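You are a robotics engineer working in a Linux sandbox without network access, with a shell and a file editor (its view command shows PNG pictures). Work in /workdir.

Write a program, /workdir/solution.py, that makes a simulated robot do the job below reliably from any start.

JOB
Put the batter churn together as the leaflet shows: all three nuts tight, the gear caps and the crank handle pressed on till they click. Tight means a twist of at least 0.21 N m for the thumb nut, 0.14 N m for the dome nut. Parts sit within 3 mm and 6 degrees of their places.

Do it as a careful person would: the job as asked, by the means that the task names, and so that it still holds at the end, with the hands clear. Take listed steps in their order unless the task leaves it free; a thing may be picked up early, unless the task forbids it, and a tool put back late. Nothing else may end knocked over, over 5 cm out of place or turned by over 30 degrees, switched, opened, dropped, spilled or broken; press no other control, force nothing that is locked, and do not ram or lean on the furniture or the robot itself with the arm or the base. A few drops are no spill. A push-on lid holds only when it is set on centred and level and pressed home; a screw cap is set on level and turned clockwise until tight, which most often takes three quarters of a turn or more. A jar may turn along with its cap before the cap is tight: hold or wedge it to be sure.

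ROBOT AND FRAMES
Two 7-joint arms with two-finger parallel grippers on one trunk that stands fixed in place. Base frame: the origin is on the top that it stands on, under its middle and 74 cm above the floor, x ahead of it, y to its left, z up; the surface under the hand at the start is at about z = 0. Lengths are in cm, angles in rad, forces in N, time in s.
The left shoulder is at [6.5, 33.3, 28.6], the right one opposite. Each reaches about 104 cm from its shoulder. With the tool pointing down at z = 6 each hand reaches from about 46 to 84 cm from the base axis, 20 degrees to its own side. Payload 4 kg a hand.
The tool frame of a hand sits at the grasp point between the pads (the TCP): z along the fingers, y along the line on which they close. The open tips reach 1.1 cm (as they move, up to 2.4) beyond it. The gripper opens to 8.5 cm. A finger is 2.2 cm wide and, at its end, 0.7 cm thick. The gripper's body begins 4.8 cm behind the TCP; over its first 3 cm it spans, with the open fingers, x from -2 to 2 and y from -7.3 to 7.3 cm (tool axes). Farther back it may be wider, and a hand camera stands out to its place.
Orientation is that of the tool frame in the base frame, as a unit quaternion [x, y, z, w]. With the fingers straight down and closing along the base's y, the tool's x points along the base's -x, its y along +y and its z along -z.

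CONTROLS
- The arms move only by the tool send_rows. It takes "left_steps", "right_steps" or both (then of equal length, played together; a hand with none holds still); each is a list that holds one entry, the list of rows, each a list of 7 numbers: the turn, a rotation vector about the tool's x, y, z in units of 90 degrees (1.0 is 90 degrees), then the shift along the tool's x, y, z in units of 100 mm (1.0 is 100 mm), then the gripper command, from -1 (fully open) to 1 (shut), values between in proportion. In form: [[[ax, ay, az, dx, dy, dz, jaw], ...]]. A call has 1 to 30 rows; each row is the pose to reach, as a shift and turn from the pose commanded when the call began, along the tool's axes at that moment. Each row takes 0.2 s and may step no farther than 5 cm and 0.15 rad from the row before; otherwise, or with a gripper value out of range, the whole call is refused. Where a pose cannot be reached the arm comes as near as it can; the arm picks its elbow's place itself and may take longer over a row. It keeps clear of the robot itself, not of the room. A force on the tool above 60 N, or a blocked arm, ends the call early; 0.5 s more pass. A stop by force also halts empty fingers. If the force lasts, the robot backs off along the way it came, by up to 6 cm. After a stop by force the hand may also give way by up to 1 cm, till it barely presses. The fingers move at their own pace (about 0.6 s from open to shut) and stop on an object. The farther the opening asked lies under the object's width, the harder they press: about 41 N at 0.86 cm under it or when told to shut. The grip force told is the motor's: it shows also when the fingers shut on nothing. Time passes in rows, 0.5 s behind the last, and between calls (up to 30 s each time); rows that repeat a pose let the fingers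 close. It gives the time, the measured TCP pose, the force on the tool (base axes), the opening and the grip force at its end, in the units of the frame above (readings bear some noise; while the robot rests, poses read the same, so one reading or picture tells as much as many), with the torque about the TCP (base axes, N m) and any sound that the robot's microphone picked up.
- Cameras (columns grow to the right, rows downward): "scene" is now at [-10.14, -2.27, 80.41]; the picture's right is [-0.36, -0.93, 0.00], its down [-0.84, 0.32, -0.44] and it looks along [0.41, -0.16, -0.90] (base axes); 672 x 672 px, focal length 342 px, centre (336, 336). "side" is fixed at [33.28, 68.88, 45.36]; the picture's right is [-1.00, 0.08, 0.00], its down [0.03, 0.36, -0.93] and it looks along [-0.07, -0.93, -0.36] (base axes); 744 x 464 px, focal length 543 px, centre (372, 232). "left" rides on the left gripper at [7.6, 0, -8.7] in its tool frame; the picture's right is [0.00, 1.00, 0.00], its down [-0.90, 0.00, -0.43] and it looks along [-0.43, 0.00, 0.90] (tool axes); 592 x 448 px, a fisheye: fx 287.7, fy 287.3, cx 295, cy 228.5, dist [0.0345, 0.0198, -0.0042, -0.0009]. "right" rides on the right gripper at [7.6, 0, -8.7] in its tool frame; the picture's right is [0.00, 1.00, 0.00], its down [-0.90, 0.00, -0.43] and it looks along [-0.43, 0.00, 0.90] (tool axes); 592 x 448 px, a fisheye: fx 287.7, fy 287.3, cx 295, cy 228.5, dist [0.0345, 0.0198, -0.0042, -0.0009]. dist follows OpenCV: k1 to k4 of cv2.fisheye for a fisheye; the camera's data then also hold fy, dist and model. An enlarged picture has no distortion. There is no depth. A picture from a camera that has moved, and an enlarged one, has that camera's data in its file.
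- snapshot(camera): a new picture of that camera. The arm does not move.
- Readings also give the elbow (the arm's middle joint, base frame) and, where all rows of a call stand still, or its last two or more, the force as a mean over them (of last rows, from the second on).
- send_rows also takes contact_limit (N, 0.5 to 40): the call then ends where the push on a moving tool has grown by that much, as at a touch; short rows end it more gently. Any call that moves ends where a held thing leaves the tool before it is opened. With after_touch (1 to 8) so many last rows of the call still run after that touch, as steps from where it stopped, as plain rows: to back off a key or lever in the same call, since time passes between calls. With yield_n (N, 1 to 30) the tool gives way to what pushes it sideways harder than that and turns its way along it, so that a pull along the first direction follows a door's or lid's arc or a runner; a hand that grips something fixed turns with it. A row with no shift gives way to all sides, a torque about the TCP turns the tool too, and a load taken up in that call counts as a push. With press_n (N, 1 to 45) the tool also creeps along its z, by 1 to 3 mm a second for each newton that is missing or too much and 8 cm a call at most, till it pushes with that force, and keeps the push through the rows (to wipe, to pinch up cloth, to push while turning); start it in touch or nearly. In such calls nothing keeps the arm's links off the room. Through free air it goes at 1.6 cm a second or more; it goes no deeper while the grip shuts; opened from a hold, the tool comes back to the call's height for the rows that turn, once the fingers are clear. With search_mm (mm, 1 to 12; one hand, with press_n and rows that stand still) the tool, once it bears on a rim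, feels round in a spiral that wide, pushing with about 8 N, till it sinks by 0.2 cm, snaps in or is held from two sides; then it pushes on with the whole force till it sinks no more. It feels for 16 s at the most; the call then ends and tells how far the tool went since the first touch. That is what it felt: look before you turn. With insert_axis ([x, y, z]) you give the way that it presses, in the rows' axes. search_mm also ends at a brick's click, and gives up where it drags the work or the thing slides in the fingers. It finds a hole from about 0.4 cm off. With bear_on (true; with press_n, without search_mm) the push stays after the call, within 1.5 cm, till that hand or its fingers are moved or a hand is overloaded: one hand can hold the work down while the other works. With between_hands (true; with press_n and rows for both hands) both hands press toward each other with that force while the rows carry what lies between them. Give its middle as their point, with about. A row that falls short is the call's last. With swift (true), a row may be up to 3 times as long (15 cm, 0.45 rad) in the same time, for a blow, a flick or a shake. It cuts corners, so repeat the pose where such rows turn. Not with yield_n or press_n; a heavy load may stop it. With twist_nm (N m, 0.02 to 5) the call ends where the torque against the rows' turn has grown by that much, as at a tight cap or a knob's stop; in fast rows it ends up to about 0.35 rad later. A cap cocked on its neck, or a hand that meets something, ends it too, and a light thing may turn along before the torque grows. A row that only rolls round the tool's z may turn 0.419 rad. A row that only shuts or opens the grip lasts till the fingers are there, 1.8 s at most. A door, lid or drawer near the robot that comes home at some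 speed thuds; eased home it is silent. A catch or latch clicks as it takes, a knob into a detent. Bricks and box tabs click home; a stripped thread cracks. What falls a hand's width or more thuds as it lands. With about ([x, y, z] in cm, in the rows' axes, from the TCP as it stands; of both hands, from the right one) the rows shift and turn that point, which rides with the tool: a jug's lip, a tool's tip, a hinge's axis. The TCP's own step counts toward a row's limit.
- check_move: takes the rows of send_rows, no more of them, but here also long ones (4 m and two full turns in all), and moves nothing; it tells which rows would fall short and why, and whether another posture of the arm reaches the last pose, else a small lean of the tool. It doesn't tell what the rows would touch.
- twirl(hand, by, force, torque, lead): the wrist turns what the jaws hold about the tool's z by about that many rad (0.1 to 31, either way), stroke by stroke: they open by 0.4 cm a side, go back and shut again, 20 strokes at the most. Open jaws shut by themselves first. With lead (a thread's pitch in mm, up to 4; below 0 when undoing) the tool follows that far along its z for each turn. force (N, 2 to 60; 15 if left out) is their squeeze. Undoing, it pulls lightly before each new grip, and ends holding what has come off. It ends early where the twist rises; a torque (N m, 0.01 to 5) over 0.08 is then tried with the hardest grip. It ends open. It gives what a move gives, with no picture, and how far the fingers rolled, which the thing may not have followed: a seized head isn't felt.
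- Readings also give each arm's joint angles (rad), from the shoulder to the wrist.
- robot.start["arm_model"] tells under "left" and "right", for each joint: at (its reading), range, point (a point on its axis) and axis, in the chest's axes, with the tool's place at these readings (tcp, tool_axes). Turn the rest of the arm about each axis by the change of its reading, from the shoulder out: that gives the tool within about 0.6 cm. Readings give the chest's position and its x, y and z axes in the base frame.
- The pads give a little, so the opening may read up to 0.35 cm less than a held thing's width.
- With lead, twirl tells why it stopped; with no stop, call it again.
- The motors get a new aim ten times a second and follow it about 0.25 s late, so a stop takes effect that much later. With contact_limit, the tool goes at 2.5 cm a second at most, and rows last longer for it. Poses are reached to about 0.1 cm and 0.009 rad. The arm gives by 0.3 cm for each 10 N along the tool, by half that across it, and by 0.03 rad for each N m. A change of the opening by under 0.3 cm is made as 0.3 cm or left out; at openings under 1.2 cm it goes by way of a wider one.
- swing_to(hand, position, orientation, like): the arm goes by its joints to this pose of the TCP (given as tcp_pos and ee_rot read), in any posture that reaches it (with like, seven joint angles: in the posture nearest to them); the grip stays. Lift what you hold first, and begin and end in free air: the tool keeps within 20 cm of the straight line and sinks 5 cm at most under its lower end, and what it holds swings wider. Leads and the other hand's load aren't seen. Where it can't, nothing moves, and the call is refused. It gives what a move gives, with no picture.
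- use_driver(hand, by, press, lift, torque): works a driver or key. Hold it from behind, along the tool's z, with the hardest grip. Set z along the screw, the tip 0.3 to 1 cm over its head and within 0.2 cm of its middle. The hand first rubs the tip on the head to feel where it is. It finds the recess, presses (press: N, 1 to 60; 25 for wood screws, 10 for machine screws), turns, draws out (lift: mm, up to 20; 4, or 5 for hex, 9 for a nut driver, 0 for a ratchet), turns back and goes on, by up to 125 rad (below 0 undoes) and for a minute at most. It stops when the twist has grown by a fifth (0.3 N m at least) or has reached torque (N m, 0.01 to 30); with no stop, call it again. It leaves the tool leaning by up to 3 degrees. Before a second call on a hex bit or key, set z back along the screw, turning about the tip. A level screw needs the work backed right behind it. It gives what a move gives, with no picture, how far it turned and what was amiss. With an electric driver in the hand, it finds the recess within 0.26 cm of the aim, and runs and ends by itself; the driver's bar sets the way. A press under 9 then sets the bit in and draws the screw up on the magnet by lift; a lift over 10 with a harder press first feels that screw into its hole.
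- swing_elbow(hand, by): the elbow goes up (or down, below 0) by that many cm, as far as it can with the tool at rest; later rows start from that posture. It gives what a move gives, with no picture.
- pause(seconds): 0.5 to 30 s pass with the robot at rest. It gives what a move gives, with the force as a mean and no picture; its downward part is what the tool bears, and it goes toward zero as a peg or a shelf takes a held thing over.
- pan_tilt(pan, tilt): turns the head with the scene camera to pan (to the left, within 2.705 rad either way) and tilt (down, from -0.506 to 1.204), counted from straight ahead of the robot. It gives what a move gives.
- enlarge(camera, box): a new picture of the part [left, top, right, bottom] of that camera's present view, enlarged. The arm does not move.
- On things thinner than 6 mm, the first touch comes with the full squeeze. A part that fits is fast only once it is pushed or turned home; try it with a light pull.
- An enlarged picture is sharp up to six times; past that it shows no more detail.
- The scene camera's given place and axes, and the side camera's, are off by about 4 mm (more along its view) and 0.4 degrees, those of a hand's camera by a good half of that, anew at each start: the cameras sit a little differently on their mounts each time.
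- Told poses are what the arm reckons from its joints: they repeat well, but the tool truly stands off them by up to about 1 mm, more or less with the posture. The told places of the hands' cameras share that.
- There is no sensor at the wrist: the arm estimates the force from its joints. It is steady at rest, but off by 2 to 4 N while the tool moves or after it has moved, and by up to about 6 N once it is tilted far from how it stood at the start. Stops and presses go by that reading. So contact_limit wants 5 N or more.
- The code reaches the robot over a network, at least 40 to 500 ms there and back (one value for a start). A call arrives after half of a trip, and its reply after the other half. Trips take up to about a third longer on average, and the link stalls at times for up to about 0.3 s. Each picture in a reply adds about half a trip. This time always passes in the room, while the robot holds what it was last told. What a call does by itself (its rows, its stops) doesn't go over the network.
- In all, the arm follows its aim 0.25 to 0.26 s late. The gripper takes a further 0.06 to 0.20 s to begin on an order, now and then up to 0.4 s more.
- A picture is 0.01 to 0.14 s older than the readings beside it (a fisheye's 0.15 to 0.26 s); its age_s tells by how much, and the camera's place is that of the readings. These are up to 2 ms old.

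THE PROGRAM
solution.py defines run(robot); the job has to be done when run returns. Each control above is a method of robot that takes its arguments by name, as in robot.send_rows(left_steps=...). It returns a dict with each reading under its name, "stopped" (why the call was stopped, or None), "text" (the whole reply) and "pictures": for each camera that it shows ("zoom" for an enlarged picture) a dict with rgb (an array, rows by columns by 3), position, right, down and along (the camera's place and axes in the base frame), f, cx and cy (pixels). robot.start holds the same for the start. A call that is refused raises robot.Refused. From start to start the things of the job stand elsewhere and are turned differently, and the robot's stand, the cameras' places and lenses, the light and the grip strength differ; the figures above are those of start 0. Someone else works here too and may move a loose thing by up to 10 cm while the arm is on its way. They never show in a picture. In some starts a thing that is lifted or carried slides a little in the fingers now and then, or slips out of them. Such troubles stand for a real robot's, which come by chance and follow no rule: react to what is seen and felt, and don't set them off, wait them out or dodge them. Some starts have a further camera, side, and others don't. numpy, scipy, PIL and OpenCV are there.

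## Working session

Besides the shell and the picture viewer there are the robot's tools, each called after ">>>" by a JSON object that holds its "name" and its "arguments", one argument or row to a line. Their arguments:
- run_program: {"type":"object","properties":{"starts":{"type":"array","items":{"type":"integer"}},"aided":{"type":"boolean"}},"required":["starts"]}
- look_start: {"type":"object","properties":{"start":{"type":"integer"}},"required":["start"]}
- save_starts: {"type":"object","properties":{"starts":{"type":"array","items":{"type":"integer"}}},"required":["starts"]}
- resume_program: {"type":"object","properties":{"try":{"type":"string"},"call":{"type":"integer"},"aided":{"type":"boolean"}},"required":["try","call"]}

Start 0 reads:
time_s: 0.0
left_tcp_pos: [37.15, -5.67, 34.05]
left_ee_rot: [-0.001, 1.0, 0.0, 0.0]
left_force: [0.0, 0.0, 0.0]
left_ft_torque: [0.0, 0.0, 0.0]
left_grip_width: 8.51
left_gripper_force: 0.0
left_joint angles: [1.049, 0.452, 0.272, 1.175, -0.117, 1.531, 2.342]
left_elbow: [15.7, 17.2, 66.4]
right_tcp_pos: [42.72, -50.95, 33.42]
right_ee_rot: [-0.001, 1.0, 0.0, -0.001]
right_force: [0.0, 0.0, 0.0]
right_ft_torque: [0.0, 0.0, 0.0]
right_grip_width: 8.51
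right_gripper_force: 0.1
right_joint angles: [0.014, 0.255, 0.625, 1.515, -0.15, 1.421, -2.522]
right_elbow: [16.99, -33.51, 69.21]
chest position: [0.01, 0.01, 28.59]
chest axes: [[1.0, 0.0004, 0.0], [-0.0004, 1.0, 0.0], [0.0, 0.0, 1.0]]
head pan, tilt: [-0.368, 1.112]
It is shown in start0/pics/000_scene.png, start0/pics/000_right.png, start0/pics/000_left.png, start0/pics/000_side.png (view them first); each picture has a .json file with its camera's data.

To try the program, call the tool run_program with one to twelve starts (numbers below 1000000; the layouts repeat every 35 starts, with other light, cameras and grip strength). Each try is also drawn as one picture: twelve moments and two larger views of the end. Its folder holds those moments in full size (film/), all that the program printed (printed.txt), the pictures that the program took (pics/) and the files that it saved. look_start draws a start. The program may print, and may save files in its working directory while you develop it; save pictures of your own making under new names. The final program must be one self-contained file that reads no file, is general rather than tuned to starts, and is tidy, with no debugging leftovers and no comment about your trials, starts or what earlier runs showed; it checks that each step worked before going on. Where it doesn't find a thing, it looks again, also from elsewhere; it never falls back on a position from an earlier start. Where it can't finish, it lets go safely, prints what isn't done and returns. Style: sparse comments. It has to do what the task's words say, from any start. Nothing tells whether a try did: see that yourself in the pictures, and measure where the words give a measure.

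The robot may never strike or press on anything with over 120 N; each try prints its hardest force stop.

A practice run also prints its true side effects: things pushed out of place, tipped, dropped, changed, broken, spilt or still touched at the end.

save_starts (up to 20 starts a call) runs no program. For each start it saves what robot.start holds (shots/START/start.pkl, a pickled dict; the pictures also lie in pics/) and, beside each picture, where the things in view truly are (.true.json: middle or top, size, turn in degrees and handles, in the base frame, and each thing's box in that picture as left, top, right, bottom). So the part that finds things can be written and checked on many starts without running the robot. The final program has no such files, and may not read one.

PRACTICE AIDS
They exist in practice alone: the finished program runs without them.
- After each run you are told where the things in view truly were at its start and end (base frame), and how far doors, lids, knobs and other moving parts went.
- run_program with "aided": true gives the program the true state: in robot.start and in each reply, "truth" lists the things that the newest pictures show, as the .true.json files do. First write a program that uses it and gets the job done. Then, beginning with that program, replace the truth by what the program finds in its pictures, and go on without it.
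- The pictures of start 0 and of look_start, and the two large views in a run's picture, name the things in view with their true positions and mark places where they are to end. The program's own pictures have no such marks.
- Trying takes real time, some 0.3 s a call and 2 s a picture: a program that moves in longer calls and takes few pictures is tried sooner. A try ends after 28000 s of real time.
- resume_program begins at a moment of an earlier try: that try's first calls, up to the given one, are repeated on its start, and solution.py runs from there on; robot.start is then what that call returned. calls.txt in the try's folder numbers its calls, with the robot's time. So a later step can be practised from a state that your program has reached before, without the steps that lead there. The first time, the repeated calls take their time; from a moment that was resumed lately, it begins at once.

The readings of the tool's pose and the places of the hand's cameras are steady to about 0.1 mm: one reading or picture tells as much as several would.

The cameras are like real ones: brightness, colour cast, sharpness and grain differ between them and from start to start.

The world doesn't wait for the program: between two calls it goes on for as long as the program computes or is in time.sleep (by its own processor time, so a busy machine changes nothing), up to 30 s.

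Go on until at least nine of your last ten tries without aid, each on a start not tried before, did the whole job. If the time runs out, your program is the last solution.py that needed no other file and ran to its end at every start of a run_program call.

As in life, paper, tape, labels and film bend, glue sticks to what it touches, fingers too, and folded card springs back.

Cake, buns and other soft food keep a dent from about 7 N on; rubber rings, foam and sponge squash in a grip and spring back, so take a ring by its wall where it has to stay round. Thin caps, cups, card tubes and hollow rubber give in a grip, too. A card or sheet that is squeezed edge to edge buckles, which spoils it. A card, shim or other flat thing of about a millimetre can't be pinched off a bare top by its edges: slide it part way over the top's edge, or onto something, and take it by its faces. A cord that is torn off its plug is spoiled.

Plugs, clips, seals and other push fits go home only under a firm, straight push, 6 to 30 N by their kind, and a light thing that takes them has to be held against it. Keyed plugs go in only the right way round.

```bash
cd /workdir; ls -laR . | head -50; cat start0/pics/*.json; nproc; free -g; python3 -V; pip list 2>/dev/null
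```

```text
.:
total 16
drwxr-xr-x  4 agent agent 4096 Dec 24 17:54 .
drwxr-xr-x 22 root  root  4096 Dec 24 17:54 ..
drwxr-xr-x  2 agent agent 4096 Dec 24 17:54 pics
drwxr-xr-x  3 agent agent 4096 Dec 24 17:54 start0

./pics:
total 8
drwxr-xr-x 2 agent agent 4096 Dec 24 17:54 .
drwxr-xr-x 4 agent agent 4096 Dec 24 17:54 ..

./start0:
total 12
drwxr-xr-x 3 agent agent 4096 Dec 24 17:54 .
drwxr-xr-x 4 agent agent 4096 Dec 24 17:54 ..
drwxr-xr-x 2 agent agent 4096 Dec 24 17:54 pics

./start0/pics:
total 1816
drwxr-xr-x 2 agent agent   4096 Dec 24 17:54 .
drwxr-xr-x 3 agent agent   4096 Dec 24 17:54 ..
-rw-r--r-- 1 agent agent    269 Jan  1  1970 000_left.json
-rw-r--r-- 1 agent agent 339487 Jan  1  1970 000_left.png
-rw-r--r-- 1 agent agent    270 Jan  1  1970 000_right.json
-rw-r--r-- 1 agent agent 332826 Jan  1  1970 000_right.png
-rw-r--r-- 1 agent agent    197 Jan  1  1970 000_scene.json
-rw-r--r-- 1 agent agent 629585 Jan  1  1970 000_scene.png
-rw-r--r-- 1 agent agent    194 Jan  1  1970 000_side.json
-rw-r--r-- 1 agent agent 525723 Jan  1  1970 000_side.png
{"position": [29.65, -5.67, 42.76], "right": [-0.0013, 1.0, 0.0024], "down": [0.9035, 0.0001, 0.4286], "along": [0.4286, 0.0028, -0.9035], "f": 287.7, "cx": 295.0, "cy": 228.5, "fy": 287.3, "dist": [0.0345, 0.0198, -0.0042, -0.0009], "model": "fisheye", "age_s": 0.239}{"position": [35.09, -50.83, 42.13], "right": [-0.0008, 1.0, 0.0013], "down": [0.9037, 0.0001, 0.4282], "along": [0.4282, 0.0016, -0.9037], "f": 287.7, "cx": 295.0, "cy": 228.5, "fy": 287.3, "dist": [0.0345, 0.0198, -0.0042, -0.0009], "model": "fisheye", "age_s": 0.223}{"position": [-10.14, -2.27, 80.41], "right": [-0.3602, -0.9329, 0.0], "down": [-0.8362, 0.3228, -0.4434], "along": [0.4137, -0.1597, -0.8963], "f": 342.3, "cx": 336.0, "cy": 336.0, "age_s":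 0.093}{"position": [33.28, 68.88, 45.36], "right": [-0.9971, 0.076, 0.0], "down": [0.0273, 0.3585, -0.9331], "along": [-0.0709, -0.9304, -0.3596], "f": 543.0, "cx": 372.0, "cy": 232.0, "age_s": 0.097}2
               total        used        free      shared  buff/cache   available
Mem:               3           0           3           0           0           3
Swap:              0           0           0
Python 3.13.15
```

View /workdir/start0/pics/000_scene.png

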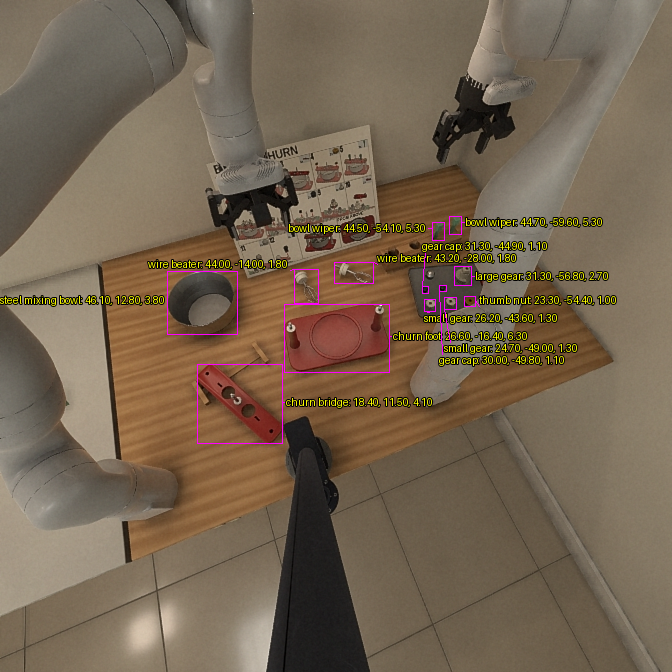

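View /workdir/start0/pics/000_right.png

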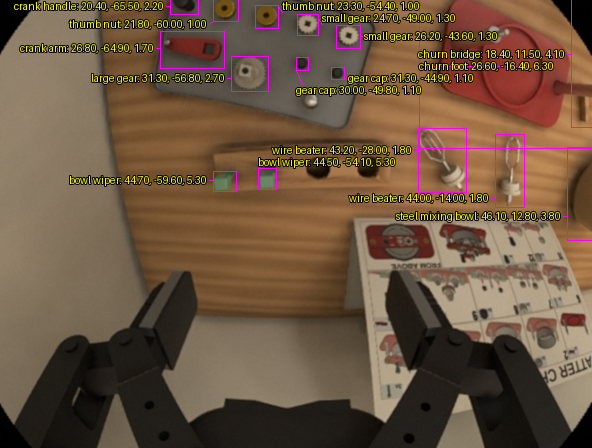

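View /workdir/start0/pics/000_left.png

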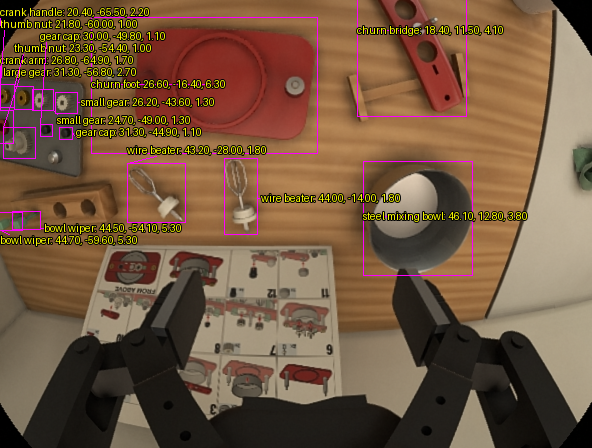

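View /workdir/start0/pics/000_side.png

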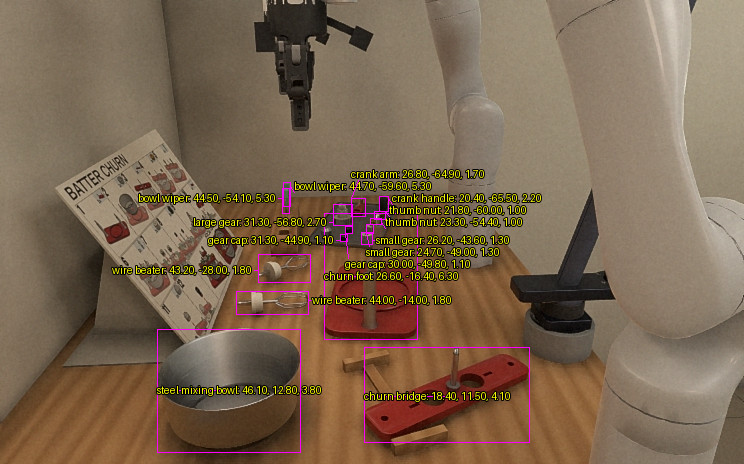

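>>> {"name": "save_starts", "arguments": {
  "starts": [0,1,2,3,4,5,6,7,8,9,10,11,12,13,14,15,16,17,18,19]
}}

```text
shots/0: start.pkl, pics/000_scene.true.json, pics/000_right.true.json, pics/000_left.true.json, pics/000_side.true.json
shots/1: start.pkl, pics/000_scene.true.json, pics/000_right.true.json, pics/000_left.true.json, pics/000_side.true.json
shots/2: start.pkl, pics/000_scene.true.json, pics/000_right.true.json, pics/000_left.true.json, pics/000_side.true.json
shots/3: start.pkl, pics/000_scene.true.json, pics/000_right.true.json, pics/000_left.true.json, pics/000_side.true.json
shots/4: start.pkl, pics/000_scene.true.json, pics/000_right.true.json, pics/000_left.true.json, pics/000_side.true.json
shots/5: start.pkl, pics/000_scene.true.json, pics/000_right.true.json, pics/000_left.true.json, pics/000_side.true.json
shots/6: start.pkl, pics/000_scene.true.json, pics/000_right.true.json, pics/000_left.true.json, pics/000_side.true.json
shots/7: start.pkl, pics/000_scene.true.json, pics/000_right.true.json, pics/000_left.true.json, pics/000_side.true.json
shots/8: start.pkl, pics/000_scene.true.json, pics/000_right.true.json, pics/000_left.true.json, pics/000_side.true.json
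shots/9: start.pkl, pics/000_scene.true.json, pics/000_right.true.json, pics/000_left.true.json, pics/000_side.true.json
shots/10: start.pkl, pics/000_scene.true.json, pics/000_right.true.json, pics/000_left.true.json, pics/000_side.true.json
shots/11: start.pkl, pics/000_scene.true.json, pics/000_right.true.json, pics/000_left.true.json, pics/000_side.true.json
shots/12: start.pkl, pics/000_scene.true.json, pics/000_right.true.json, pics/000_left.true.json, pics/000_side.true.json
shots/13: start.pkl, pics/000_scene.true.json, pics/000_right.true.json, pics/000_left.true.json, pics/000_side.true.json
shots/14: start.pkl, pics/000_scene.true.json, pics/000_right.true.json, pics/000_left.true.json, pics/000_side.true.json
shots/15: start.pkl, pics/000_scene.true.json, pics/000_right.true.json, pics/000_left.true.json, pics/000_side.true.json
shots/16: start.pkl, pics/000_scene.true.json, pics/000_right.true.json, pics/000_left.true.json, pics/000_side.true.json
shots/17: start.pkl, pics/000_scene.true.json, pics/000_right.true.json, pics/000_left.true.json, pics/000_side.true.json
shots/18: start.pkl, pics/000_scene.true.json, pics/000_right.true.json, pics/000_left.true.json, pics/000_side.true.json
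shots/19: start.pkl, pics/000_scene.true.json, pics/000_right.true.json, pics/000_left.true.json, pics/000_side.true.json
```

```bash
cd /workdir; ls -R shots | head -30; cat shots/0/pics/*scene.true.json; python3 -c "
import pickle
d=pickle.load(open('shots/0/start.pkl','rb'))
for k,v in d.items():
    if k=='pictures':
        for c,p in v.items(): print(c,{a:(b if a!='rgb' else b.shape) for a,b in p.items()})
    else: print(k,repr(v))
"
```

```text
shots:
0
1
10
11
12
13
14
15
16
17
18
19
2
3
4
5
6
7
8
9

shots/0:
pics
start.pkl

shots/0/pics:
000_left.json
000_left.png
000_left.true.json
{"time_s": 0.0, "things": [{"name": "churn foot", "centre": [26.6, -16.4, 6.3], "size": [26.0, 15.0, 12.5], "yaw": 82.0, "tilt": 0, "foot_top_z": [0.0, 12.5], "box": [284, 304, 389, 372]}, {"name": "steel mixing bowl", "centre": [46.1, 12.8, 3.8], "size": [16.6, 16.3, 7.6], "yaw": -68.0, "tilt": 0, "foot_top_z": [0.0, 7.6], "box": [167, 271, 237, 334]}, {"name": "churn bridge", "centre": [18.4, 11.5, 4.1], "size": [25.0, 5.4, 7.4], "yaw": -150.0, "tilt": 2, "foot_top_z": [0.0, 8.1], "box": [197, 364, 282, 443]}, {"name": "wire beater", "centre": [44.0, -14.0, 1.8], "size": [3.8, 3.8, 12.1], "yaw": 98.0, "tilt": 88, "foot_top_z": [-0.4, 3.9], "box": [294, 269, 318, 303]}, {"name": "bowl wiper", "centre": [44.5, -54.1, 5.3], "size": [1.8, 1.6, 9.4], "yaw": -88.0, "tilt": 0, "foot_top_z": [0.6, 10.0], "box": [432, 222, 444, 240]}, {"name": "small gear", "centre": [26.2, -43.6, 1.3], "size": [2.3, 2.3, 1.8], "yaw": -105.0, "tilt": 0, "foot_top_z": [0.4, 2.2], "box": [424, 299, 435, 311]}, {"name": "wire beater", "centre": [43.2, -28.0, 1.8], "size": [3.8, 3.8, 12.1], "yaw": 133.0, "tilt": 88, "foot_top_z": [-0.4, 3.9], "box": [334, 262, 373, 283]}, {"name": "bowl wiper", "centre": [44.7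, -59.6, 5.3], "size": [1.8, 1.6, 9.4], "yaw": -88.0, "tilt": 0, "foot_top_z": [0.6, 10.0], "box": [449, 216, 461, 234]}, {"name": "small gear", "centre": [24.7, -49.0, 1.3], "size": [2.3, 2.3, 1.8], "yaw": -105.0, "tilt": 0, "foot_top_z": [0.4, 2.2], "box": [444, 297, 456, 309]}, {"name": "large gear", "centre": [31.3, -56.8, 2.7], "size": [4.2, 4.2, 4.5], "yaw": -105.0, "tilt": 0, "foot_top_z": [0.4, 4.9], "box": [454, 266, 471, 285]}, {"name": "crank arm", "centre": [26.8, -64.9, 1.7], "size": [8.2, 3.0, 2.5], "yaw": -105.0, "tilt": 0, "foot_top_z": [0.4, 2.9]}, {"name": "gear cap", "centre": [31.3, -44.9, 1.1], "size": [1.6, 1.6, 1.3], "yaw": -105.0, "tilt": 0, "foot_top_z": [0.4, 1.7], "box": [422, 286, 428, 293]}, {"name": "thumb nut", "centre": [23.3, -54.4, 1.0], "size": [2.8, 2.7, 1.2], "yaw": -105.0, "tilt": 0, "foot_top_z": [0.4, 1.6], "box": [464, 296, 475, 306]}, {"name": "gear cap", "centre": [30.0, -49.8, 1.1], "size": [1.6, 1.6, 1.3], "yaw": -105.0, "tilt": 0, "foot_top_z": [0.4, 1.7], "box": [439, 285, 446, 291]}, {"name": "thumb nut", "centre": [21.8, -60.0, 1.0], "size": [2.8, 2.7, 1.2], "yaw": -105.0, "tilt": 0, "foot_top_z": [0.4, 1.6]}, {"name": "crank handle", "centre": [20.4, -65.5, 2.2], "size": [2.5, 2.4, 3.6], "yaw": -105.0, "tilt": 0, "foot_top_z": [0.4, 4.0]}]}stopped None
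text 'time_s: 0.0\nleft_tcp_pos: [37.15, -5.67, 34.05]\nleft_ee_rot: [-0.001, 1.0, 0.0, 0.0]\nleft_force: [0.0, 0.0, 0.0]\nleft_ft_torque: [0.0, 0.0, 0.0]\nleft_grip_width: 8.51\nleft_gripper_force: 0.0\nleft_joint angles: [1.049, 0.452, 0.272, 1.175, -0.117, 1.531, 2.342]\nleft_elbow: [15.7, 17.2, 66.4]\nright_tcp_pos: [42.72, -50.95, 33.42]\nright_ee_rot: [-0.001, 1.0, 0.0, -0.001]\nright_force: [0.0, 0.0, 0.0]\nright_ft_torque: [0.0, 0.0, 0.0]\nright_grip_width: 8.51\nright_gripper_force: 0.1\nright_joint angles: [0.014, 0.255, 0.625, 1.515, -0.15, 1.421, -2.522]\nright_elbow: [16.99, -33.51, 69.21]\nchest position: [0.01, 0.01, 28.59]\nchest axes: [[1.0, 0.0004, 0.0], [-0.0004, 1.0, 0.0], [0.0, 0.0, 1.0]]\nhead pan, tilt: [-0.368, 1.112]'
time_s 0.0
left_tcp_pos [37.15, -5.67, 34.05]
left_ee_rot [-0.001, 1.0, 0.0, 0.0]
left_force [0.0, 0.0, 0.0]
left_ft_torque [0.0, 0.0, 0.0]
left_grip_width 8.51
left_gripper_force 0.0
left_joint angles [1.049, 0.452, 0.272, 1.175, -0.117, 1.531, 2.342]
left_elbow [15.7, 17.2, 66.4]
right_tcp_pos [42.72, -50.95, 33.42]
right_ee_rot [-0.001, 1.0, 0.0, -0.001]
right_force [0.0, 0.0, 0.0]
right_ft_torque [0.0, 0.0, 0.0]
right_grip_width 8.51
right_gripper_force 0.1
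right_joint angles [0.014, 0.255, 0.625, 1.515, -0.15, 1.421, -2.522]
right_elbow [16.99, -33.51, 69.21]
chest position [0.01, 0.01, 28.59]
chest axes [[1.0, 0.0004, 0.0], [-0.0004, 1.0, 0.0], [0.0, 0.0, 1.0]]
head pan, tilt [-0.368, 1.112]
scene {'position': array([-10.14,  -2.27,  80.41]), 'right': array([-0.3602, -0.9329,  0.    ]), 'down': array([-0.8362,  0.3228, -0.4434]), 'along': array([ 0.4137, -0.1597, -0.8963]), 'f': 342.3, 'cx': 336.0, 'cy': 336.0, 'age_s': 0.093, 'rgb': (672, 672, 3)}
right {'position': array([ 35.09, -50.83,  42.13]), 'right': array([-8.0e-04,  1.0e+00,  1.3e-03]), 'down': array([9.037e-01, 1.000e-04, 4.282e-01]), 'along': array([ 0.4282,  0.0016, -0.9037]), 'f': 287.7, 'cx': 295.0, 'cy': 228.5, 'fy': 287.3, 'dist': array([ 0.0345,  0.0198, -0.0042, -0.0009]), 'model': 'fisheye', 'age_s': 0.223, 'rgb': (448, 592, 3)}
left {'position': array([29.65, -5.67, 42.76]), 'right': array([-0.0013,  1.    ,  0.0024]), 'down': array([9.035e-01, 1.000e-04, 4.286e-01]), 'along': array([ 0.4286,  0.0028, -0.9035]), 'f': 287.7, 'cx': 295.0, 'cy': 228.5, 'fy': 287.3, 'dist': array([ 0.0345,  0.0198, -0.0042, -0.0009]), 'model': 'fisheye', 'age_s': 0.239, 'rgb': (448, 592, 3)}
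side {'position': array([33.28, 68.88, 45.36]), 'right': array([-0.9971,  0.076 ,  0.    ]), 'down': array([ 0.0273,  0.3585, -0.9331]), 'along': array([-0.0709, -0.9304, -0.3596]), 'f': 543.0, 'cx': 372.0, 'cy': 232.0, 'age_s': 0.097, 'rgb': (464, 744, 3)}
arm_model {'left': {'at': [1.04894, 0.45187, 0.27279, 1.17478, -0.11764, 1.53083, 2.34276], 'range': [[-3.05433, 3.05433], [-2.19911, 2.19911], [-3.05433, 3.05433], [0.03491, 2.53073], [-3.05433, 3.05433], [-2.04204, 2.04204], [-3.05433, 3.05433]], 'point': [[6.0, 33.0, -12.83], [6.47, 33.27, 0.0], [11.6, 25.62, 18.93], [15.72, 17.22, 37.78], [29.81, 1.88, 36.86], [37.19, -5.71, 36.42], [37.17, -5.71, 19.68]], 'axis': [[0.0, 0.0, -1.0], [0.8669, 0.4985, 0.0], [0.2176, -0.3785, 0.8997], [0.7141, 0.6901, 0.1176], [0.6979, -0.7151, -0.0408], [0.7157, 0.6984, 0.0003], [-0.0003, 0.0008, -1.0]], 'slides': [False, False, False, False, False, False, False], 'tcp': [37.17, -5.7, 5.47], 'tool_axes': [[-1.0, -0.0012, 0.0003], [-0.0012, 1.0, 0.0008], [-0.0003, 0.0008, -1.0]]}, 'right': {'at': [0.01396, 0.25569, 0.62465, 1.51442, -0.14957, 1.42052, -2.52287], 'range': [[-3.05433, 3.05433], [-2.19911, 2.19911], [-3.05433, 3.05433], [0.03491, 2.53073], [-3.05433, 3.05433], [-2.04204, 2.04204], [-3.05433, 3.05433]], 'point': [[6.0, -33.0, -12.83], [6.01, -33.54, 0.0], [11.34, -34.1, 20.36], [17.01, -33.5, 40.62], [34.16, -44.92, 37.39], [42.71, -50.97, 35.8], [42.7, -50.96, 19.05]], 'axis': [[0.0, 0.0, 1.0], [-0.0139, 0.9999, 0.0], [-0.2529, -0.0035, -0.9675], [0.5544, 0.819, -0.1479], [-0.8059, 0.5727, 0.1503], [0.5792, 0.8152, -0.0006], [0.0009, 0.0002, 1.0]], 'slides': [False, False, False, False, False, False, False], 'tcp': [42.69, -50.96, 4.85], 'tool_axes': [[-1.0, -0.001, 0.0009], [-0.001, 1.0, -0.0002], [-0.0009, -0.0002, -1.0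]]}}
```

```bash
cd /workdir; cat > solution.py <<'E'
import numpy as np
from PIL import Image
def run(robot):
    r = robot.pan_tilt(pan=-0.3, tilt=0.9)
    print(r['text'])
    r = robot.send_rows(left_steps=[[[0,0,0,0,0.4*k,0,-1] for k in range(1,8)]])
    print(r['text']); print(r.keys(), r['pictures'].keys())
    r = robot.snapshot(camera='scene')
    print(r['text'])
    p = r['pictures']['scene']
    def proj(P):
        d = np.array(P)-p['position']
        return p['cx']+p['f']*d@p['right']/(d@p['along']), p['cy']+p['f']*d@p['down']/(d@p['along'])
    u,v = proj([62,-22,14])
    print(u,v)
    r = robot.enlarge(camera='scene', box=[int(u-100),int(v-85),int(u+100),int(v+85)])
    print(r['text'])
    for du in (-45,45):
        for dv in (-35,35):
            r = robot.enlarge(camera='scene', box=[int(u+du-50),int(v+dv-45),int(u+du+50),int(v+dv+45)])
    print(r['text'])
    print({k:(v if k!='rgb' else v.shape) for k,v in r['pictures']['zoom'].items()})
E
python3 - <<'E'
from PIL import Image
ims=[Image.open(f'/workdir/shots/{i}/pics/000_scene.png').crop((60,60,672,540)).resize((408,320)) for i in range(1,13)]
W=Image.new('RGB',(408*4,320*3))
for i,m in enumerate(ims): W.paste(m,(408*(i%4),320*(i//4)))
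W.save('/workdir/pics/m.png')
E
```

```text
(no output)
```

>>> {"name": "run_program", "arguments": {
  "starts": [0]
}}

```text
start 0: the program ran to its end; ended at 7 s after 8 calls; force stops 0; side effects: none; picture: runs/002_start0/film.png
truly, at the start (base frame, cm): churn foot middle [26.6, -16.4, 6.3], turned 82.0 degrees; steel mixing bowl middle [46.1, 12.8, 3.8], turned -68.0 degrees; churn bridge middle [18.4, 11.5, 4.1], turned -150.0 degrees; wire beater middle [44.0, -14.0, 1.8], turned 98.0 degrees; bowl wiper middle [44.5, -54.1, 5.3], turned -88.0 degrees; small gear middle [26.2, -43.6, 1.3], turned -105.0 degrees; wire beater middle [43.2, -28.0, 1.8], turned 133.0 degrees; bowl wiper middle [44.7, -59.6, 5.3], turned -88.0 degrees; small gear middle [24.7, -49.0, 1.3], turned -105.0 degrees; large gear middle [31.3, -56.8, 2.7], turned -105.0 degrees; crank arm middle [26.8, -64.9, 1.7], turned -105.0 degrees; gear cap middle [31.3, -44.9, 1.1], turned -105.0 degrees; thumb nut middle [23.3, -54.4, 1.0], turned -105.0 degrees; gear cap middle [30.0, -49.8, 1.1], turned -105.0 degrees; thumb nut middle [21.8, -60.0, 1.0], turned -105.0 degrees; crank handle middle [20.4, -65.5, 2.2], turned -105.0 degrees
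truly, at the end (base frame, cm): churn foot middle [26.6, -16.4, 6.3], turned 82.0 degrees; steel mixing bowl middle [46.1, 12.8, 3.8], turned -68.0 degrees; churn bridge middle [18.4, 11.5, 4.1], turned -150.0 degrees; wire beater middle [44.0, -14.0, 1.8], turned 98.0 degrees; bowl wiper middle [44.5, -54.1, 5.3], turned -88.0 degrees; small gear middle [26.2, -43.6, 1.3], turned -105.0 degrees; wire beater middle [43.2, -28.0, 1.8], turned 133.0 degrees; bowl wiper middle [44.7, -59.6, 5.3], turned -88.0 degrees; small gear middle [24.7, -49.0, 1.3], turned -105.0 degrees; large gear middle [31.3, -56.8, 2.7], turned -105.0 degrees; crank arm middle [26.8, -64.9, 1.7], turned -105.0 degrees; gear cap middle [31.3, -44.9, 1.1], turned -105.0 degrees; thumb nut middle [23.3, -54.4, 1.0], turned -105.0 degrees; gear cap middle [30.0, -49.8, 1.1], turned -105.0 degrees; thumb nut middle [21.8, -60.0, 1.0], turned -105.0 degrees; crank handle middle [20.4, -65.5, 2.2], turned -105.0 degrees
time_s: 1.4
left_tcp_pos: [37.15, -5.67, 34.05]
left_ee_rot: [-0.001, 1.0, 0.0, 0.0]
left_force: [0.3, -0.1, -0.1]
left_ft_torque: [0.0, 0.06, 0.01]
left_grip_width: 8.51
left_gripper_force: 0.0
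left_joint angles: [1.049, 0.452, 0.272, 1.175, -0.117, 1.531, 2.342]
left_elbow: [15.7, 17.2, 66.4]
right_tcp_pos: [42.7, -50.97, 33.42]
right_ee_rot: [-0.001, 1.0, 0.0, 0.0]
right_force: [0.0, -0.1, 0.0]
right_ft_torque: [0.02, 0.04, 0.03]
right_grip_width: 8.51
right_gripper_force: 0.0
right_joint angles: [0.014, 0.255, 0.625, 1.515, -0.15, 1.421, -2.522]
right_elbow: [16.99, -33.51, 69.21]
chest position: [0.01, 0.01, 28.59]
chest axes: [[1.0, 0.0, 0.0], [0.0, 1.0, 0.0], [0.0, 0.0, 1.0]]
head pan, tilt: [-0.3, 0.899]
time_s: 4.3
left_tcp_pos: [37.14, 22.28, 34.07]
left_ee_rot: [-0.001, 1.0, 0.001, 0.0]
left_force: [-0.2, -0.9, -0.1]
left_ft_torque: [0.02, -0.13, -0.04]
left_grip_width: 8.51
left_gripper_force: 0.0
left_joint angles: [0.672, 0.04, 0.363, 1.712, -0.014, 1.393, 2.833]
left_elbow: [7.9, 32.2, 70.61]
right_tcp_pos: [42.7, -50.97, 33.42]
right_ee_rot: [-0.001, 1.0, 0.0, 0.0]
right_force: [0.0, 0.0, -0.1]
right_ft_torque: [0.01, -0.02, 0.0]
right_grip_width: 8.51
right_gripper_force: 0.0
right_joint angles: [0.014, 0.255, 0.625, 1.515, -0.15, 1.421, -2.522]
right_elbow: [16.99, -33.51, 69.21]
left joints allow a turn about the tool's z of: [0.175, -5.934]
chest position: [0.01, 0.01, 28.59]
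chest axes: [[1.0, 0.0, 0.0], [0.0, 1.0, 0.0], [0.0, 0.0, 1.0]]
head pan, tilt: [-0.3, 0.899]
dict_keys(['stopped', 'text', 'time_s', 'left_tcp_pos', 'left_ee_rot', 'left_force', 'left_ft_torque', 'left_grip_width', 'left_gripper_force', 'left_joint angles', 'left_elbow', 'right_tcp_pos', 'right_ee_rot', 'right_force', 'right_ft_torque', 'right_grip_width', 'right_gripper_force', 'right_joint angles', 'right_elbow', "left joints allow a turn about the tool's z of", 'chest position', 'chest axes', 'head pan, tilt', 'pictures']) dict_keys([])
taken
329.08730521423007 283.2932918393957
3.36 times; it has an f, cx and cy of its own
6.72 times; it has an f, cx and cy of its own
{'position': array([-8.71, -2.25, 81.89]), 'right': array([-0.2951, -0.9555,  0.    ]), 'down': array([-0.748 ,  0.2311, -0.6222]), 'along': array([ 0.5944, -0.1836, -0.7829]), 'f': 2300.0, 'cx': 80.6, 'cy': 457.0, 'age_s': 0.11, 'rgb': (672, 672, 3)}
```

View /workdir/pics/m.png

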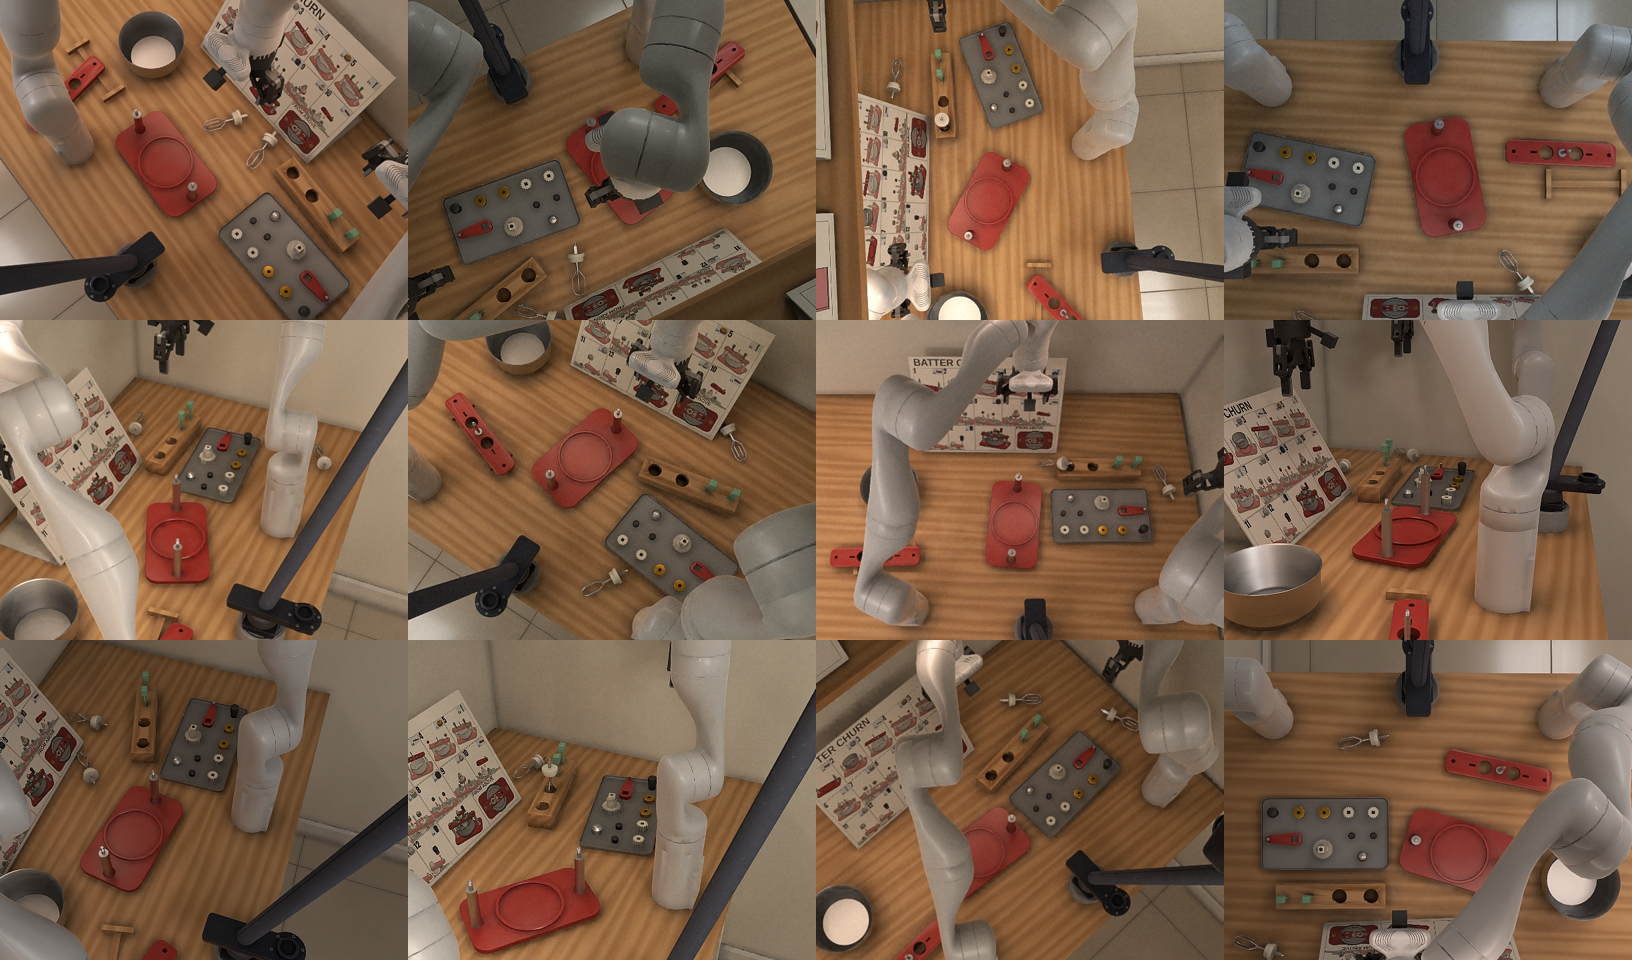

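```bash
cd /workdir; ls runs/002_start0 runs/002_start0/pics; cat runs/002_start0/calls.txt; python3 - <<'E'
from PIL import Image
import glob
f=sorted(glob.glob('/workdir/runs/002_start0/pics/*zoom*.png'))
print(f)
ims=[Image.open(x) for x in f[1:]]
W=Image.new('RGB',(672*2,672*2))
for i,m in enumerate(ims): W.paste(m,(672*(i//2),672*(i%2)))
W.save('/workdir/pics/m.png')
E
```

```text
runs/002_start0:
calls.txt
film
film.png
pics
printed.txt
solution.py

runs/002_start0/pics:
000_left.json
000_left.png
000_right.json
000_right.png
000_scene.json
000_scene.png
000_side.json
000_side.png
003_scene.json
003_scene.png
004_zoom.json
004_zoom.png
005_zoom.json
005_zoom.png
006_zoom.json
006_zoom.png
007_zoom.json
007_zoom.png
008_zoom.json
008_zoom.png
1 1.4 s pan_tilt
2 4.3 s send_rows
3 4.7 s snapshot
4 5.1 s enlarge
5 5.6 s enlarge
6 6.1 s enlarge
7 6.6 s enlarge
8 7.1 s enlarge
['/workdir/runs/002_start0/pics/004_zoom.png', '/workdir/runs/002_start0/pics/005_zoom.png', '/workdir/runs/002_start0/pics/006_zoom.png', '/workdir/runs/002_start0/pics/007_zoom.png', '/workdir/runs/002_start0/pics/008_zoom.png']
```

View /workdir/pics/m.png

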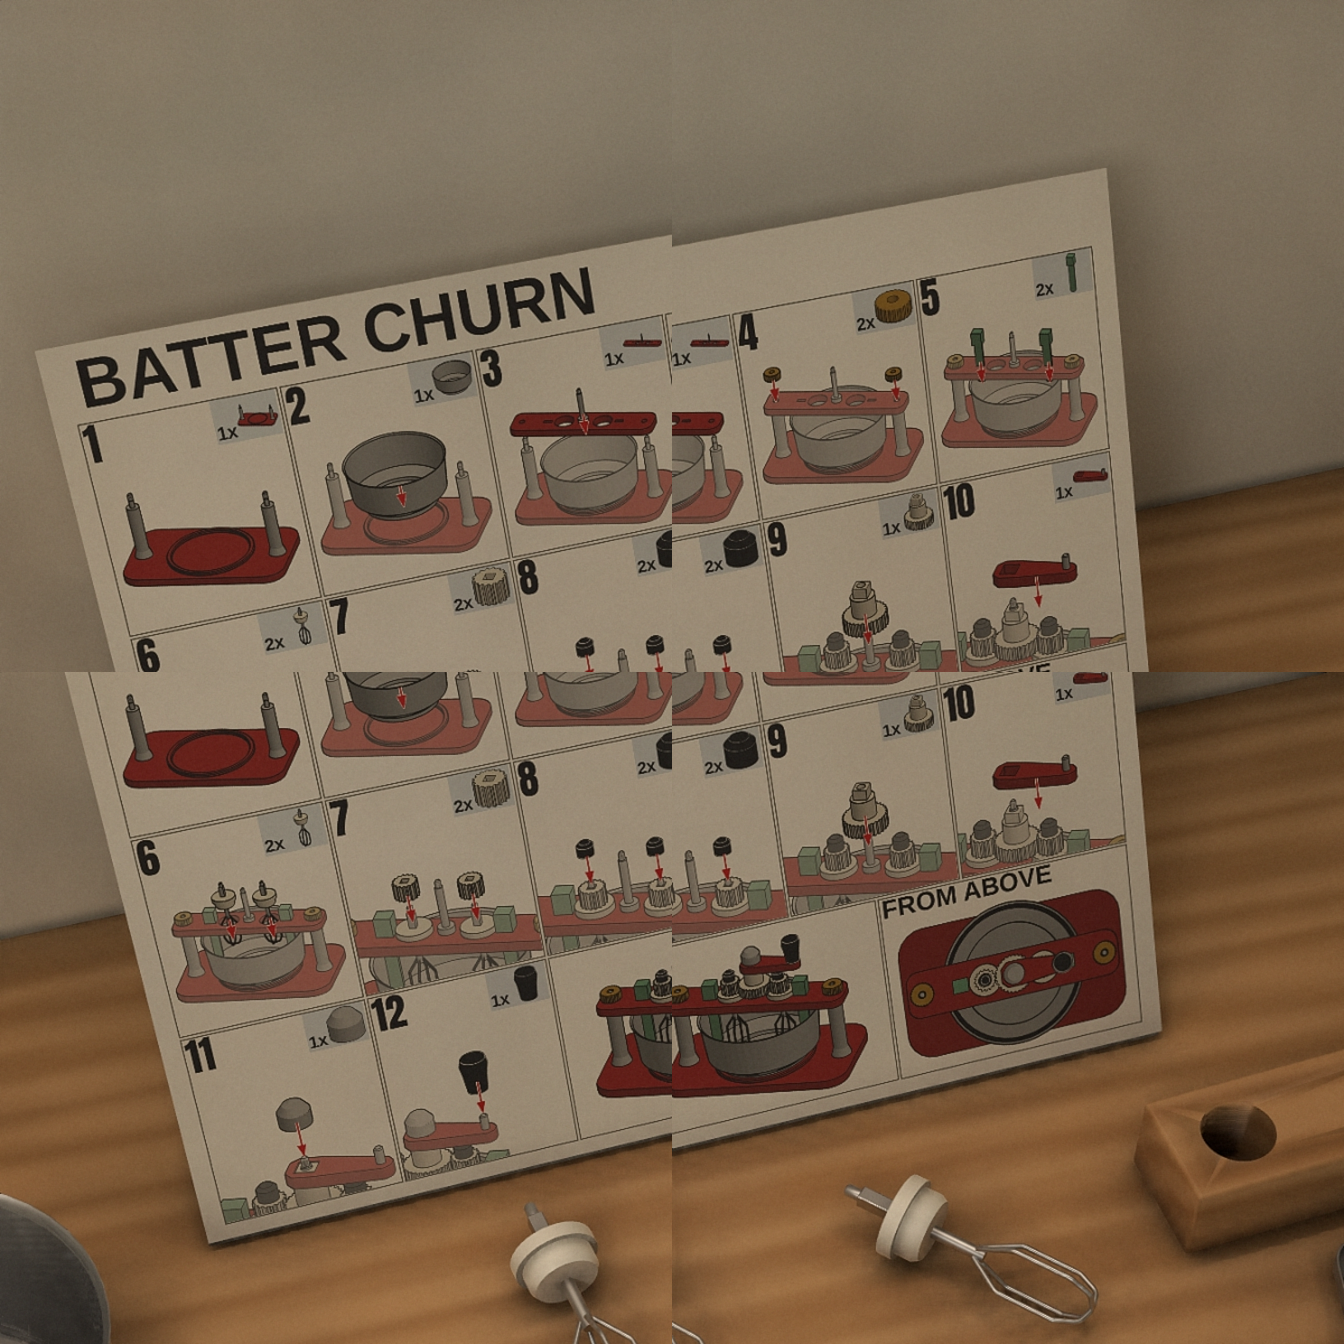

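```bash
cd /workdir; cat > tr.py <<'E'
import json,glob,pickle,numpy as np
def truth(i):
    T=[]
    for f in sorted(glob.glob(f'/workdir/shots/{i}/pics/*.true.json')):
        for t in json.load(open(f))['things']:
            if not any(u['name']==t['name'] and u['centre']==t['centre'] for u in T): T.append(t)
    return T
E
python3 - <<'E'
from tr import *
names=set()
for i in range(20):
    T=truth(i); d=pickle.load(open(f'shots/{i}/start.pkl','rb'))
    names|={t['name'] for t in T}
    s=f"{i} L{np.round(d['left_tcp_pos']).astype(int).tolist()} R{np.round(d['right_tcp_pos']).astype(int).tolist()} sc{np.round(d['scene']['position']).astype(int).tolist() if 'scene' in d else np.round(d['pictures']['scene']['position']).astype(int).tolist()} {'side' if 'side' in d or 'side' in d.get('pictures',{}) else ''} {'head' if 'head pan, tilt' in d else ''} n={len(T)}\n   "
    for n in ['churn foot','steel mixing bowl','churn bridge','wire beater','bowl wiper','large gear']:
        for t in T:
            if t['name']==n: s+=f"{n.split()[-1][:4]}({t['centre'][0]:.0f},{t['centre'][1]:.0f},{t['centre'][2]:.1f}|{t['yaw']:.0f},{t['tilt']}) "
    print(s.replace(', ',','))
print(names)
print(list(d.keys()))
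E
```

```text
0 L[37,-6,34] R[43,-51,33] sc[-10,-2,80] side head n=16
   foot(27,-16,6.3|82,0) bowl(46,13,3.8|-68,0) brid(18,12,4.1|-150,2) beat(44,-14,1.8|98,88) beat(43,-28,1.8|133,88) wipe(44,-54,5.3|-88,0) wipe(45,-60,5.3|-88,0) gear(31,-57,2.7|-105,0) 
1 L[36,10,33] R[41,-22,36] sc[2,-15,111] side  n=16
   foot(21,16,6.3|88,0) bowl(37,41,3.8|-93,0) brid(12,46,4.0|-170,2) beat(40,14,1.8|67,88) beat(42,3,1.8|105,88) wipe(42,-20,5.3|-93,0) wipe(42,-25,5.3|-93,0) gear(31,-20,2.7|-89,0) 
2 L[36,11,37] R[37,-28,34] sc[41,1,115] side  n=16
   foot(30,14,6.3|12,0) bowl(42,37,3.8|-99,0) brid(18,40,4.7|-77,22) beat(52,-17,1.6|145,84) beat(47,-5,1.8|-110,88) wipe(46,-28,5.3|-77,0) wipe(47,-34,5.3|-77,0) gear(31,-14,2.7|-96,0) 
3 L[54,-3,28] R[42,-59,34] sc[34,-13,121] side  n=16
   foot(36,-19,6.3|-122,0) bowl(46,13,3.8|100,0) brid(17,14,4.1|-50,2) beat(46,-41,6.6|-90,3) beat(60,-56,1.6|175,84) wipe(46,-54,5.3|-90,0) wipe(46,-60,5.3|-90,0) gear(33,-55,2.7|-74,0) 
4 L[54,7,28] R[38,-26,34] sc[32,-2,118] side  n=16
   foot(26,7,6.3|11,0) bowl(45,45,3.8|-69,0) brid(21,33,3.7|88,0) beat(48,23,1.8|127,88) beat(60,-22,1.6|161,84) wipe(45,-29,5.3|-90,0) wipe(45,-35,5.3|-90,0) gear(30,-26,2.7|-102,0) 
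5 L[54,-1,28] R[38,-39,36] sc[-15,76,109] side  n=16
   foot(27,-17,6.3|115,0) bowl(42,18,3.8|44,0) brid(16,17,5.0|-95,6) beat(56,-55,1.6|-161,84) beat(2,-62,1.6|-161,84) wipe(42,-55,5.3|-93,0) wipe(42,-60,5.3|-93,0) gear(32,-49,2.7|-87,0) 
6 L[45,-8,28] R[38,-53,32] sc[0,-21,114] side  n=16
   foot(33,2,6.3|-15,0) bowl(49,32,3.8|66,0) brid(24,28,5.3|-111,0) beat(9,-18,1.6|64,84) beat(56,-27,1.6|-40,85) wipe(40,-28,5.3|-80,0) wipe(41,-33,5.3|-80,0) gear(26,-29,2.7|-97,0) 
7 L[54,2,28] R[28,-37,33] sc[-4,9,118] side  n=16
   foot(30,4,6.3|-6,0) bowl(40,40,3.8|-114,0) brid(20,44,5.3|91,0) beat(48,-8,4.2|-167,51) beat(42,-41,1.6|-79,84) wipe(46,-26,5.3|-90,0) wipe(46,-31,5.3|-90,0) gear(36,-22,2.7|-90,0) 
8 L[54,5,28] R[41,-35,32] sc[2,111,47] side  n=16
   foot(27,14,6.3|-96,0) bowl(41,46,3.8|86,0) brid(17,54,5.3|-79,0) beat(41,-39,1.6|-134,84) beat(55,-19,1.6|-10,84) wipe(42,-19,5.3|-87,0) wipe(42,-24,5.3|-87,0) gear(31,-16,2.7|-90,0) 
9 L[54,-6,30] R[17,-66,37] sc[1,32,98] side  n=16
   foot(30,-19,6.3|-98,0) bowl(43,7,3.8|-88,0) brid(17,14,4.8|-106,5) beat(48,-33,1.6|-142,84) beat(55,-48,1.8|-93,88) wipe(41,-56,5.3|-72,0) wipe(43,-61,5.3|-72,0) gear(26,-52,2.7|-88,0) 
10 L[54,-1,28] R[17,-66,32] sc[-13,56,88] side  n=16
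   foot(31,-18,6.3|47,0) bowl(36,18,3.8|90,0) brid(16,19,5.2|87,7) beat(54,-62,1.8|-18,88) beat(43,-52,6.6|-80,3) wipe(44,-58,5.3|-80,0) wipe(45,-64,5.3|-80,0) gear(28,-54,2.7|-80,0) 
11 L[54,-2,28] R[30,-35,31] sc[-6,36,152] side  n=16
   foot(25,16,6.3|-94,0) bowl(34,53,3.8|-116,0) brid(16,46,5.3|-86,0) beat(51,-23,1.6|149,84) beat(28,-40,1.6|118,84) wipe(40,-14,5.3|-83,0) wipe(41,-20,5.3|-83,0) gear(28,-15,2.7|-86,0) 
12 L[54,-4,28] R[37,-40,40] sc[32,-6,122] side  n=16
   foot(37,10,6.3|-107,0) bowl(43,36,3.8|-103,0) brid(18,19,3.7|78,0) beat(58,-36,1.6|167,84) beat(11,-12,1.6|-176,84) wipe(46,-24,5.3|-90,0) wipe(46,-30,5.3|-90,0) gear(36,-22,2.7|-90,0) 
13 L[54,3,31] R[34,-42,40] sc[-11,-15,148] side  n=16
   foot(37,7,6.3|174,0) bowl(42,45,3.8|-77,0) brid(20,35,4.4|63,20) beat(44,-42,1.6|-104,84) beat(60,-20,1.7|-49,87) wipe(45,-21,5.3|-93,0) wipe(45,-27,5.3|-93,0) gear(34,-19,2.7|-91,0) 
14 L[37,7,32] R[40,-36,41] sc[-10,2,80] side head n=16
   foot(30,16,6.3|175,0) bowl(38,38,3.8|-87,0) brid(18,49,4.4|-121,23) beat(21,-0,1.6|-129,84) beat(59,-22,1.6|-7,84) wipe(44,-27,5.3|-95,0) wipe(44,-32,5.3|-95,0) gear(34,-20,2.7|-89,0) 
15 L[37,-5,28] R[41,-42,31] sc[-10,-1,80] side head n=16
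   foot(35,-5,6.3|-92,0) bowl(41,22,3.8|-83,0) brid(16,14,5.3|-122,0) beat(48,-5,1.8|-7,88) beat(44,-18,1.8|99,88) wipe(48,-42,5.3|-82,0) wipe(48,-47,5.3|-82,0) gear(35,-39,2.7|-87,0) 
16 L[54,-5,28] R[37,-51,36] sc[7,-6,116] side  n=16
   foot(43,-11,6.3|-84,0) bowl(38,18,3.8|31,0) brid(12,1,4.7|108,15) beat(26,-25,1.8|169,88) beat(66,-47,1.6|171,84) wipe(45,-50,5.3|-90,0) wipe(45,-55,5.3|-90,0) gear(33,-49,2.7|-83,0) 
17 L[54,0,28] R[36,-40,36] sc[-15,-6,148] side  n=16
   foot(32,10,6.3|-84,0) bowl(42,36,3.8|-92,0) brid(21,46,4.4|-103,20) beat(47,0,1.8|133,88) beat(65,-23,1.6|-39,84) wipe(44,-28,5.3|-96,0) wipe(43,-34,5.3|-96,0) gear(28,-23,2.7|-72,0) 
18 L[45,-8,33] R[35,-52,36] sc[4,4,111] side  n=16
   foot(33,-20,6.3|-90,0) bowl(42,10,3.8|-70,0) brid(14,5,5.3|-113,0) beat(46,-20,1.6|-129,84) beat(59,-55,1.6|-43,84) wipe(46,-55,5.3|-90,0) wipe(46,-60,5.3|-90,0) gear(34,-52,2.7|-79,0) 
19 L[54,-8,28] R[37,-45,38] sc[34,-10,124] side  n=16
   foot(24,-18,6.3|173,0) bowl(34,7,3.8|-103,0) brid(12,12,4.6|-107,33) beat(49,-70,1.6|-41,84) beat(58,-54,1.6|42,84) wipe(46,-54,5.3|-90,0) wipe(46,-60,5.3|-90,0) gear(31,-56,2.7|-107,0) 
{'small gear', 'steel mixing bowl', 'wire beater', 'large gear', 'crank arm', 'thumb nut', 'gear cap', 'churn foot', 'bowl wiper', 'churn bridge', 'crank handle'}
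['stopped', 'text', 'time_s', 'left_tcp_pos', 'left_ee_rot', 'left_force', 'left_ft_torque', 'left_grip_width', 'left_gripper_force', 'left_joint angles', 'left_elbow', 'right_tcp_pos', 'right_ee_rot', 'right_force', 'right_ft_torque', 'right_grip_width', 'right_gripper_force', 'right_joint angles', 'right_elbow', 'chest position', 'chest axes', 'pictures', 'arm_model']
```

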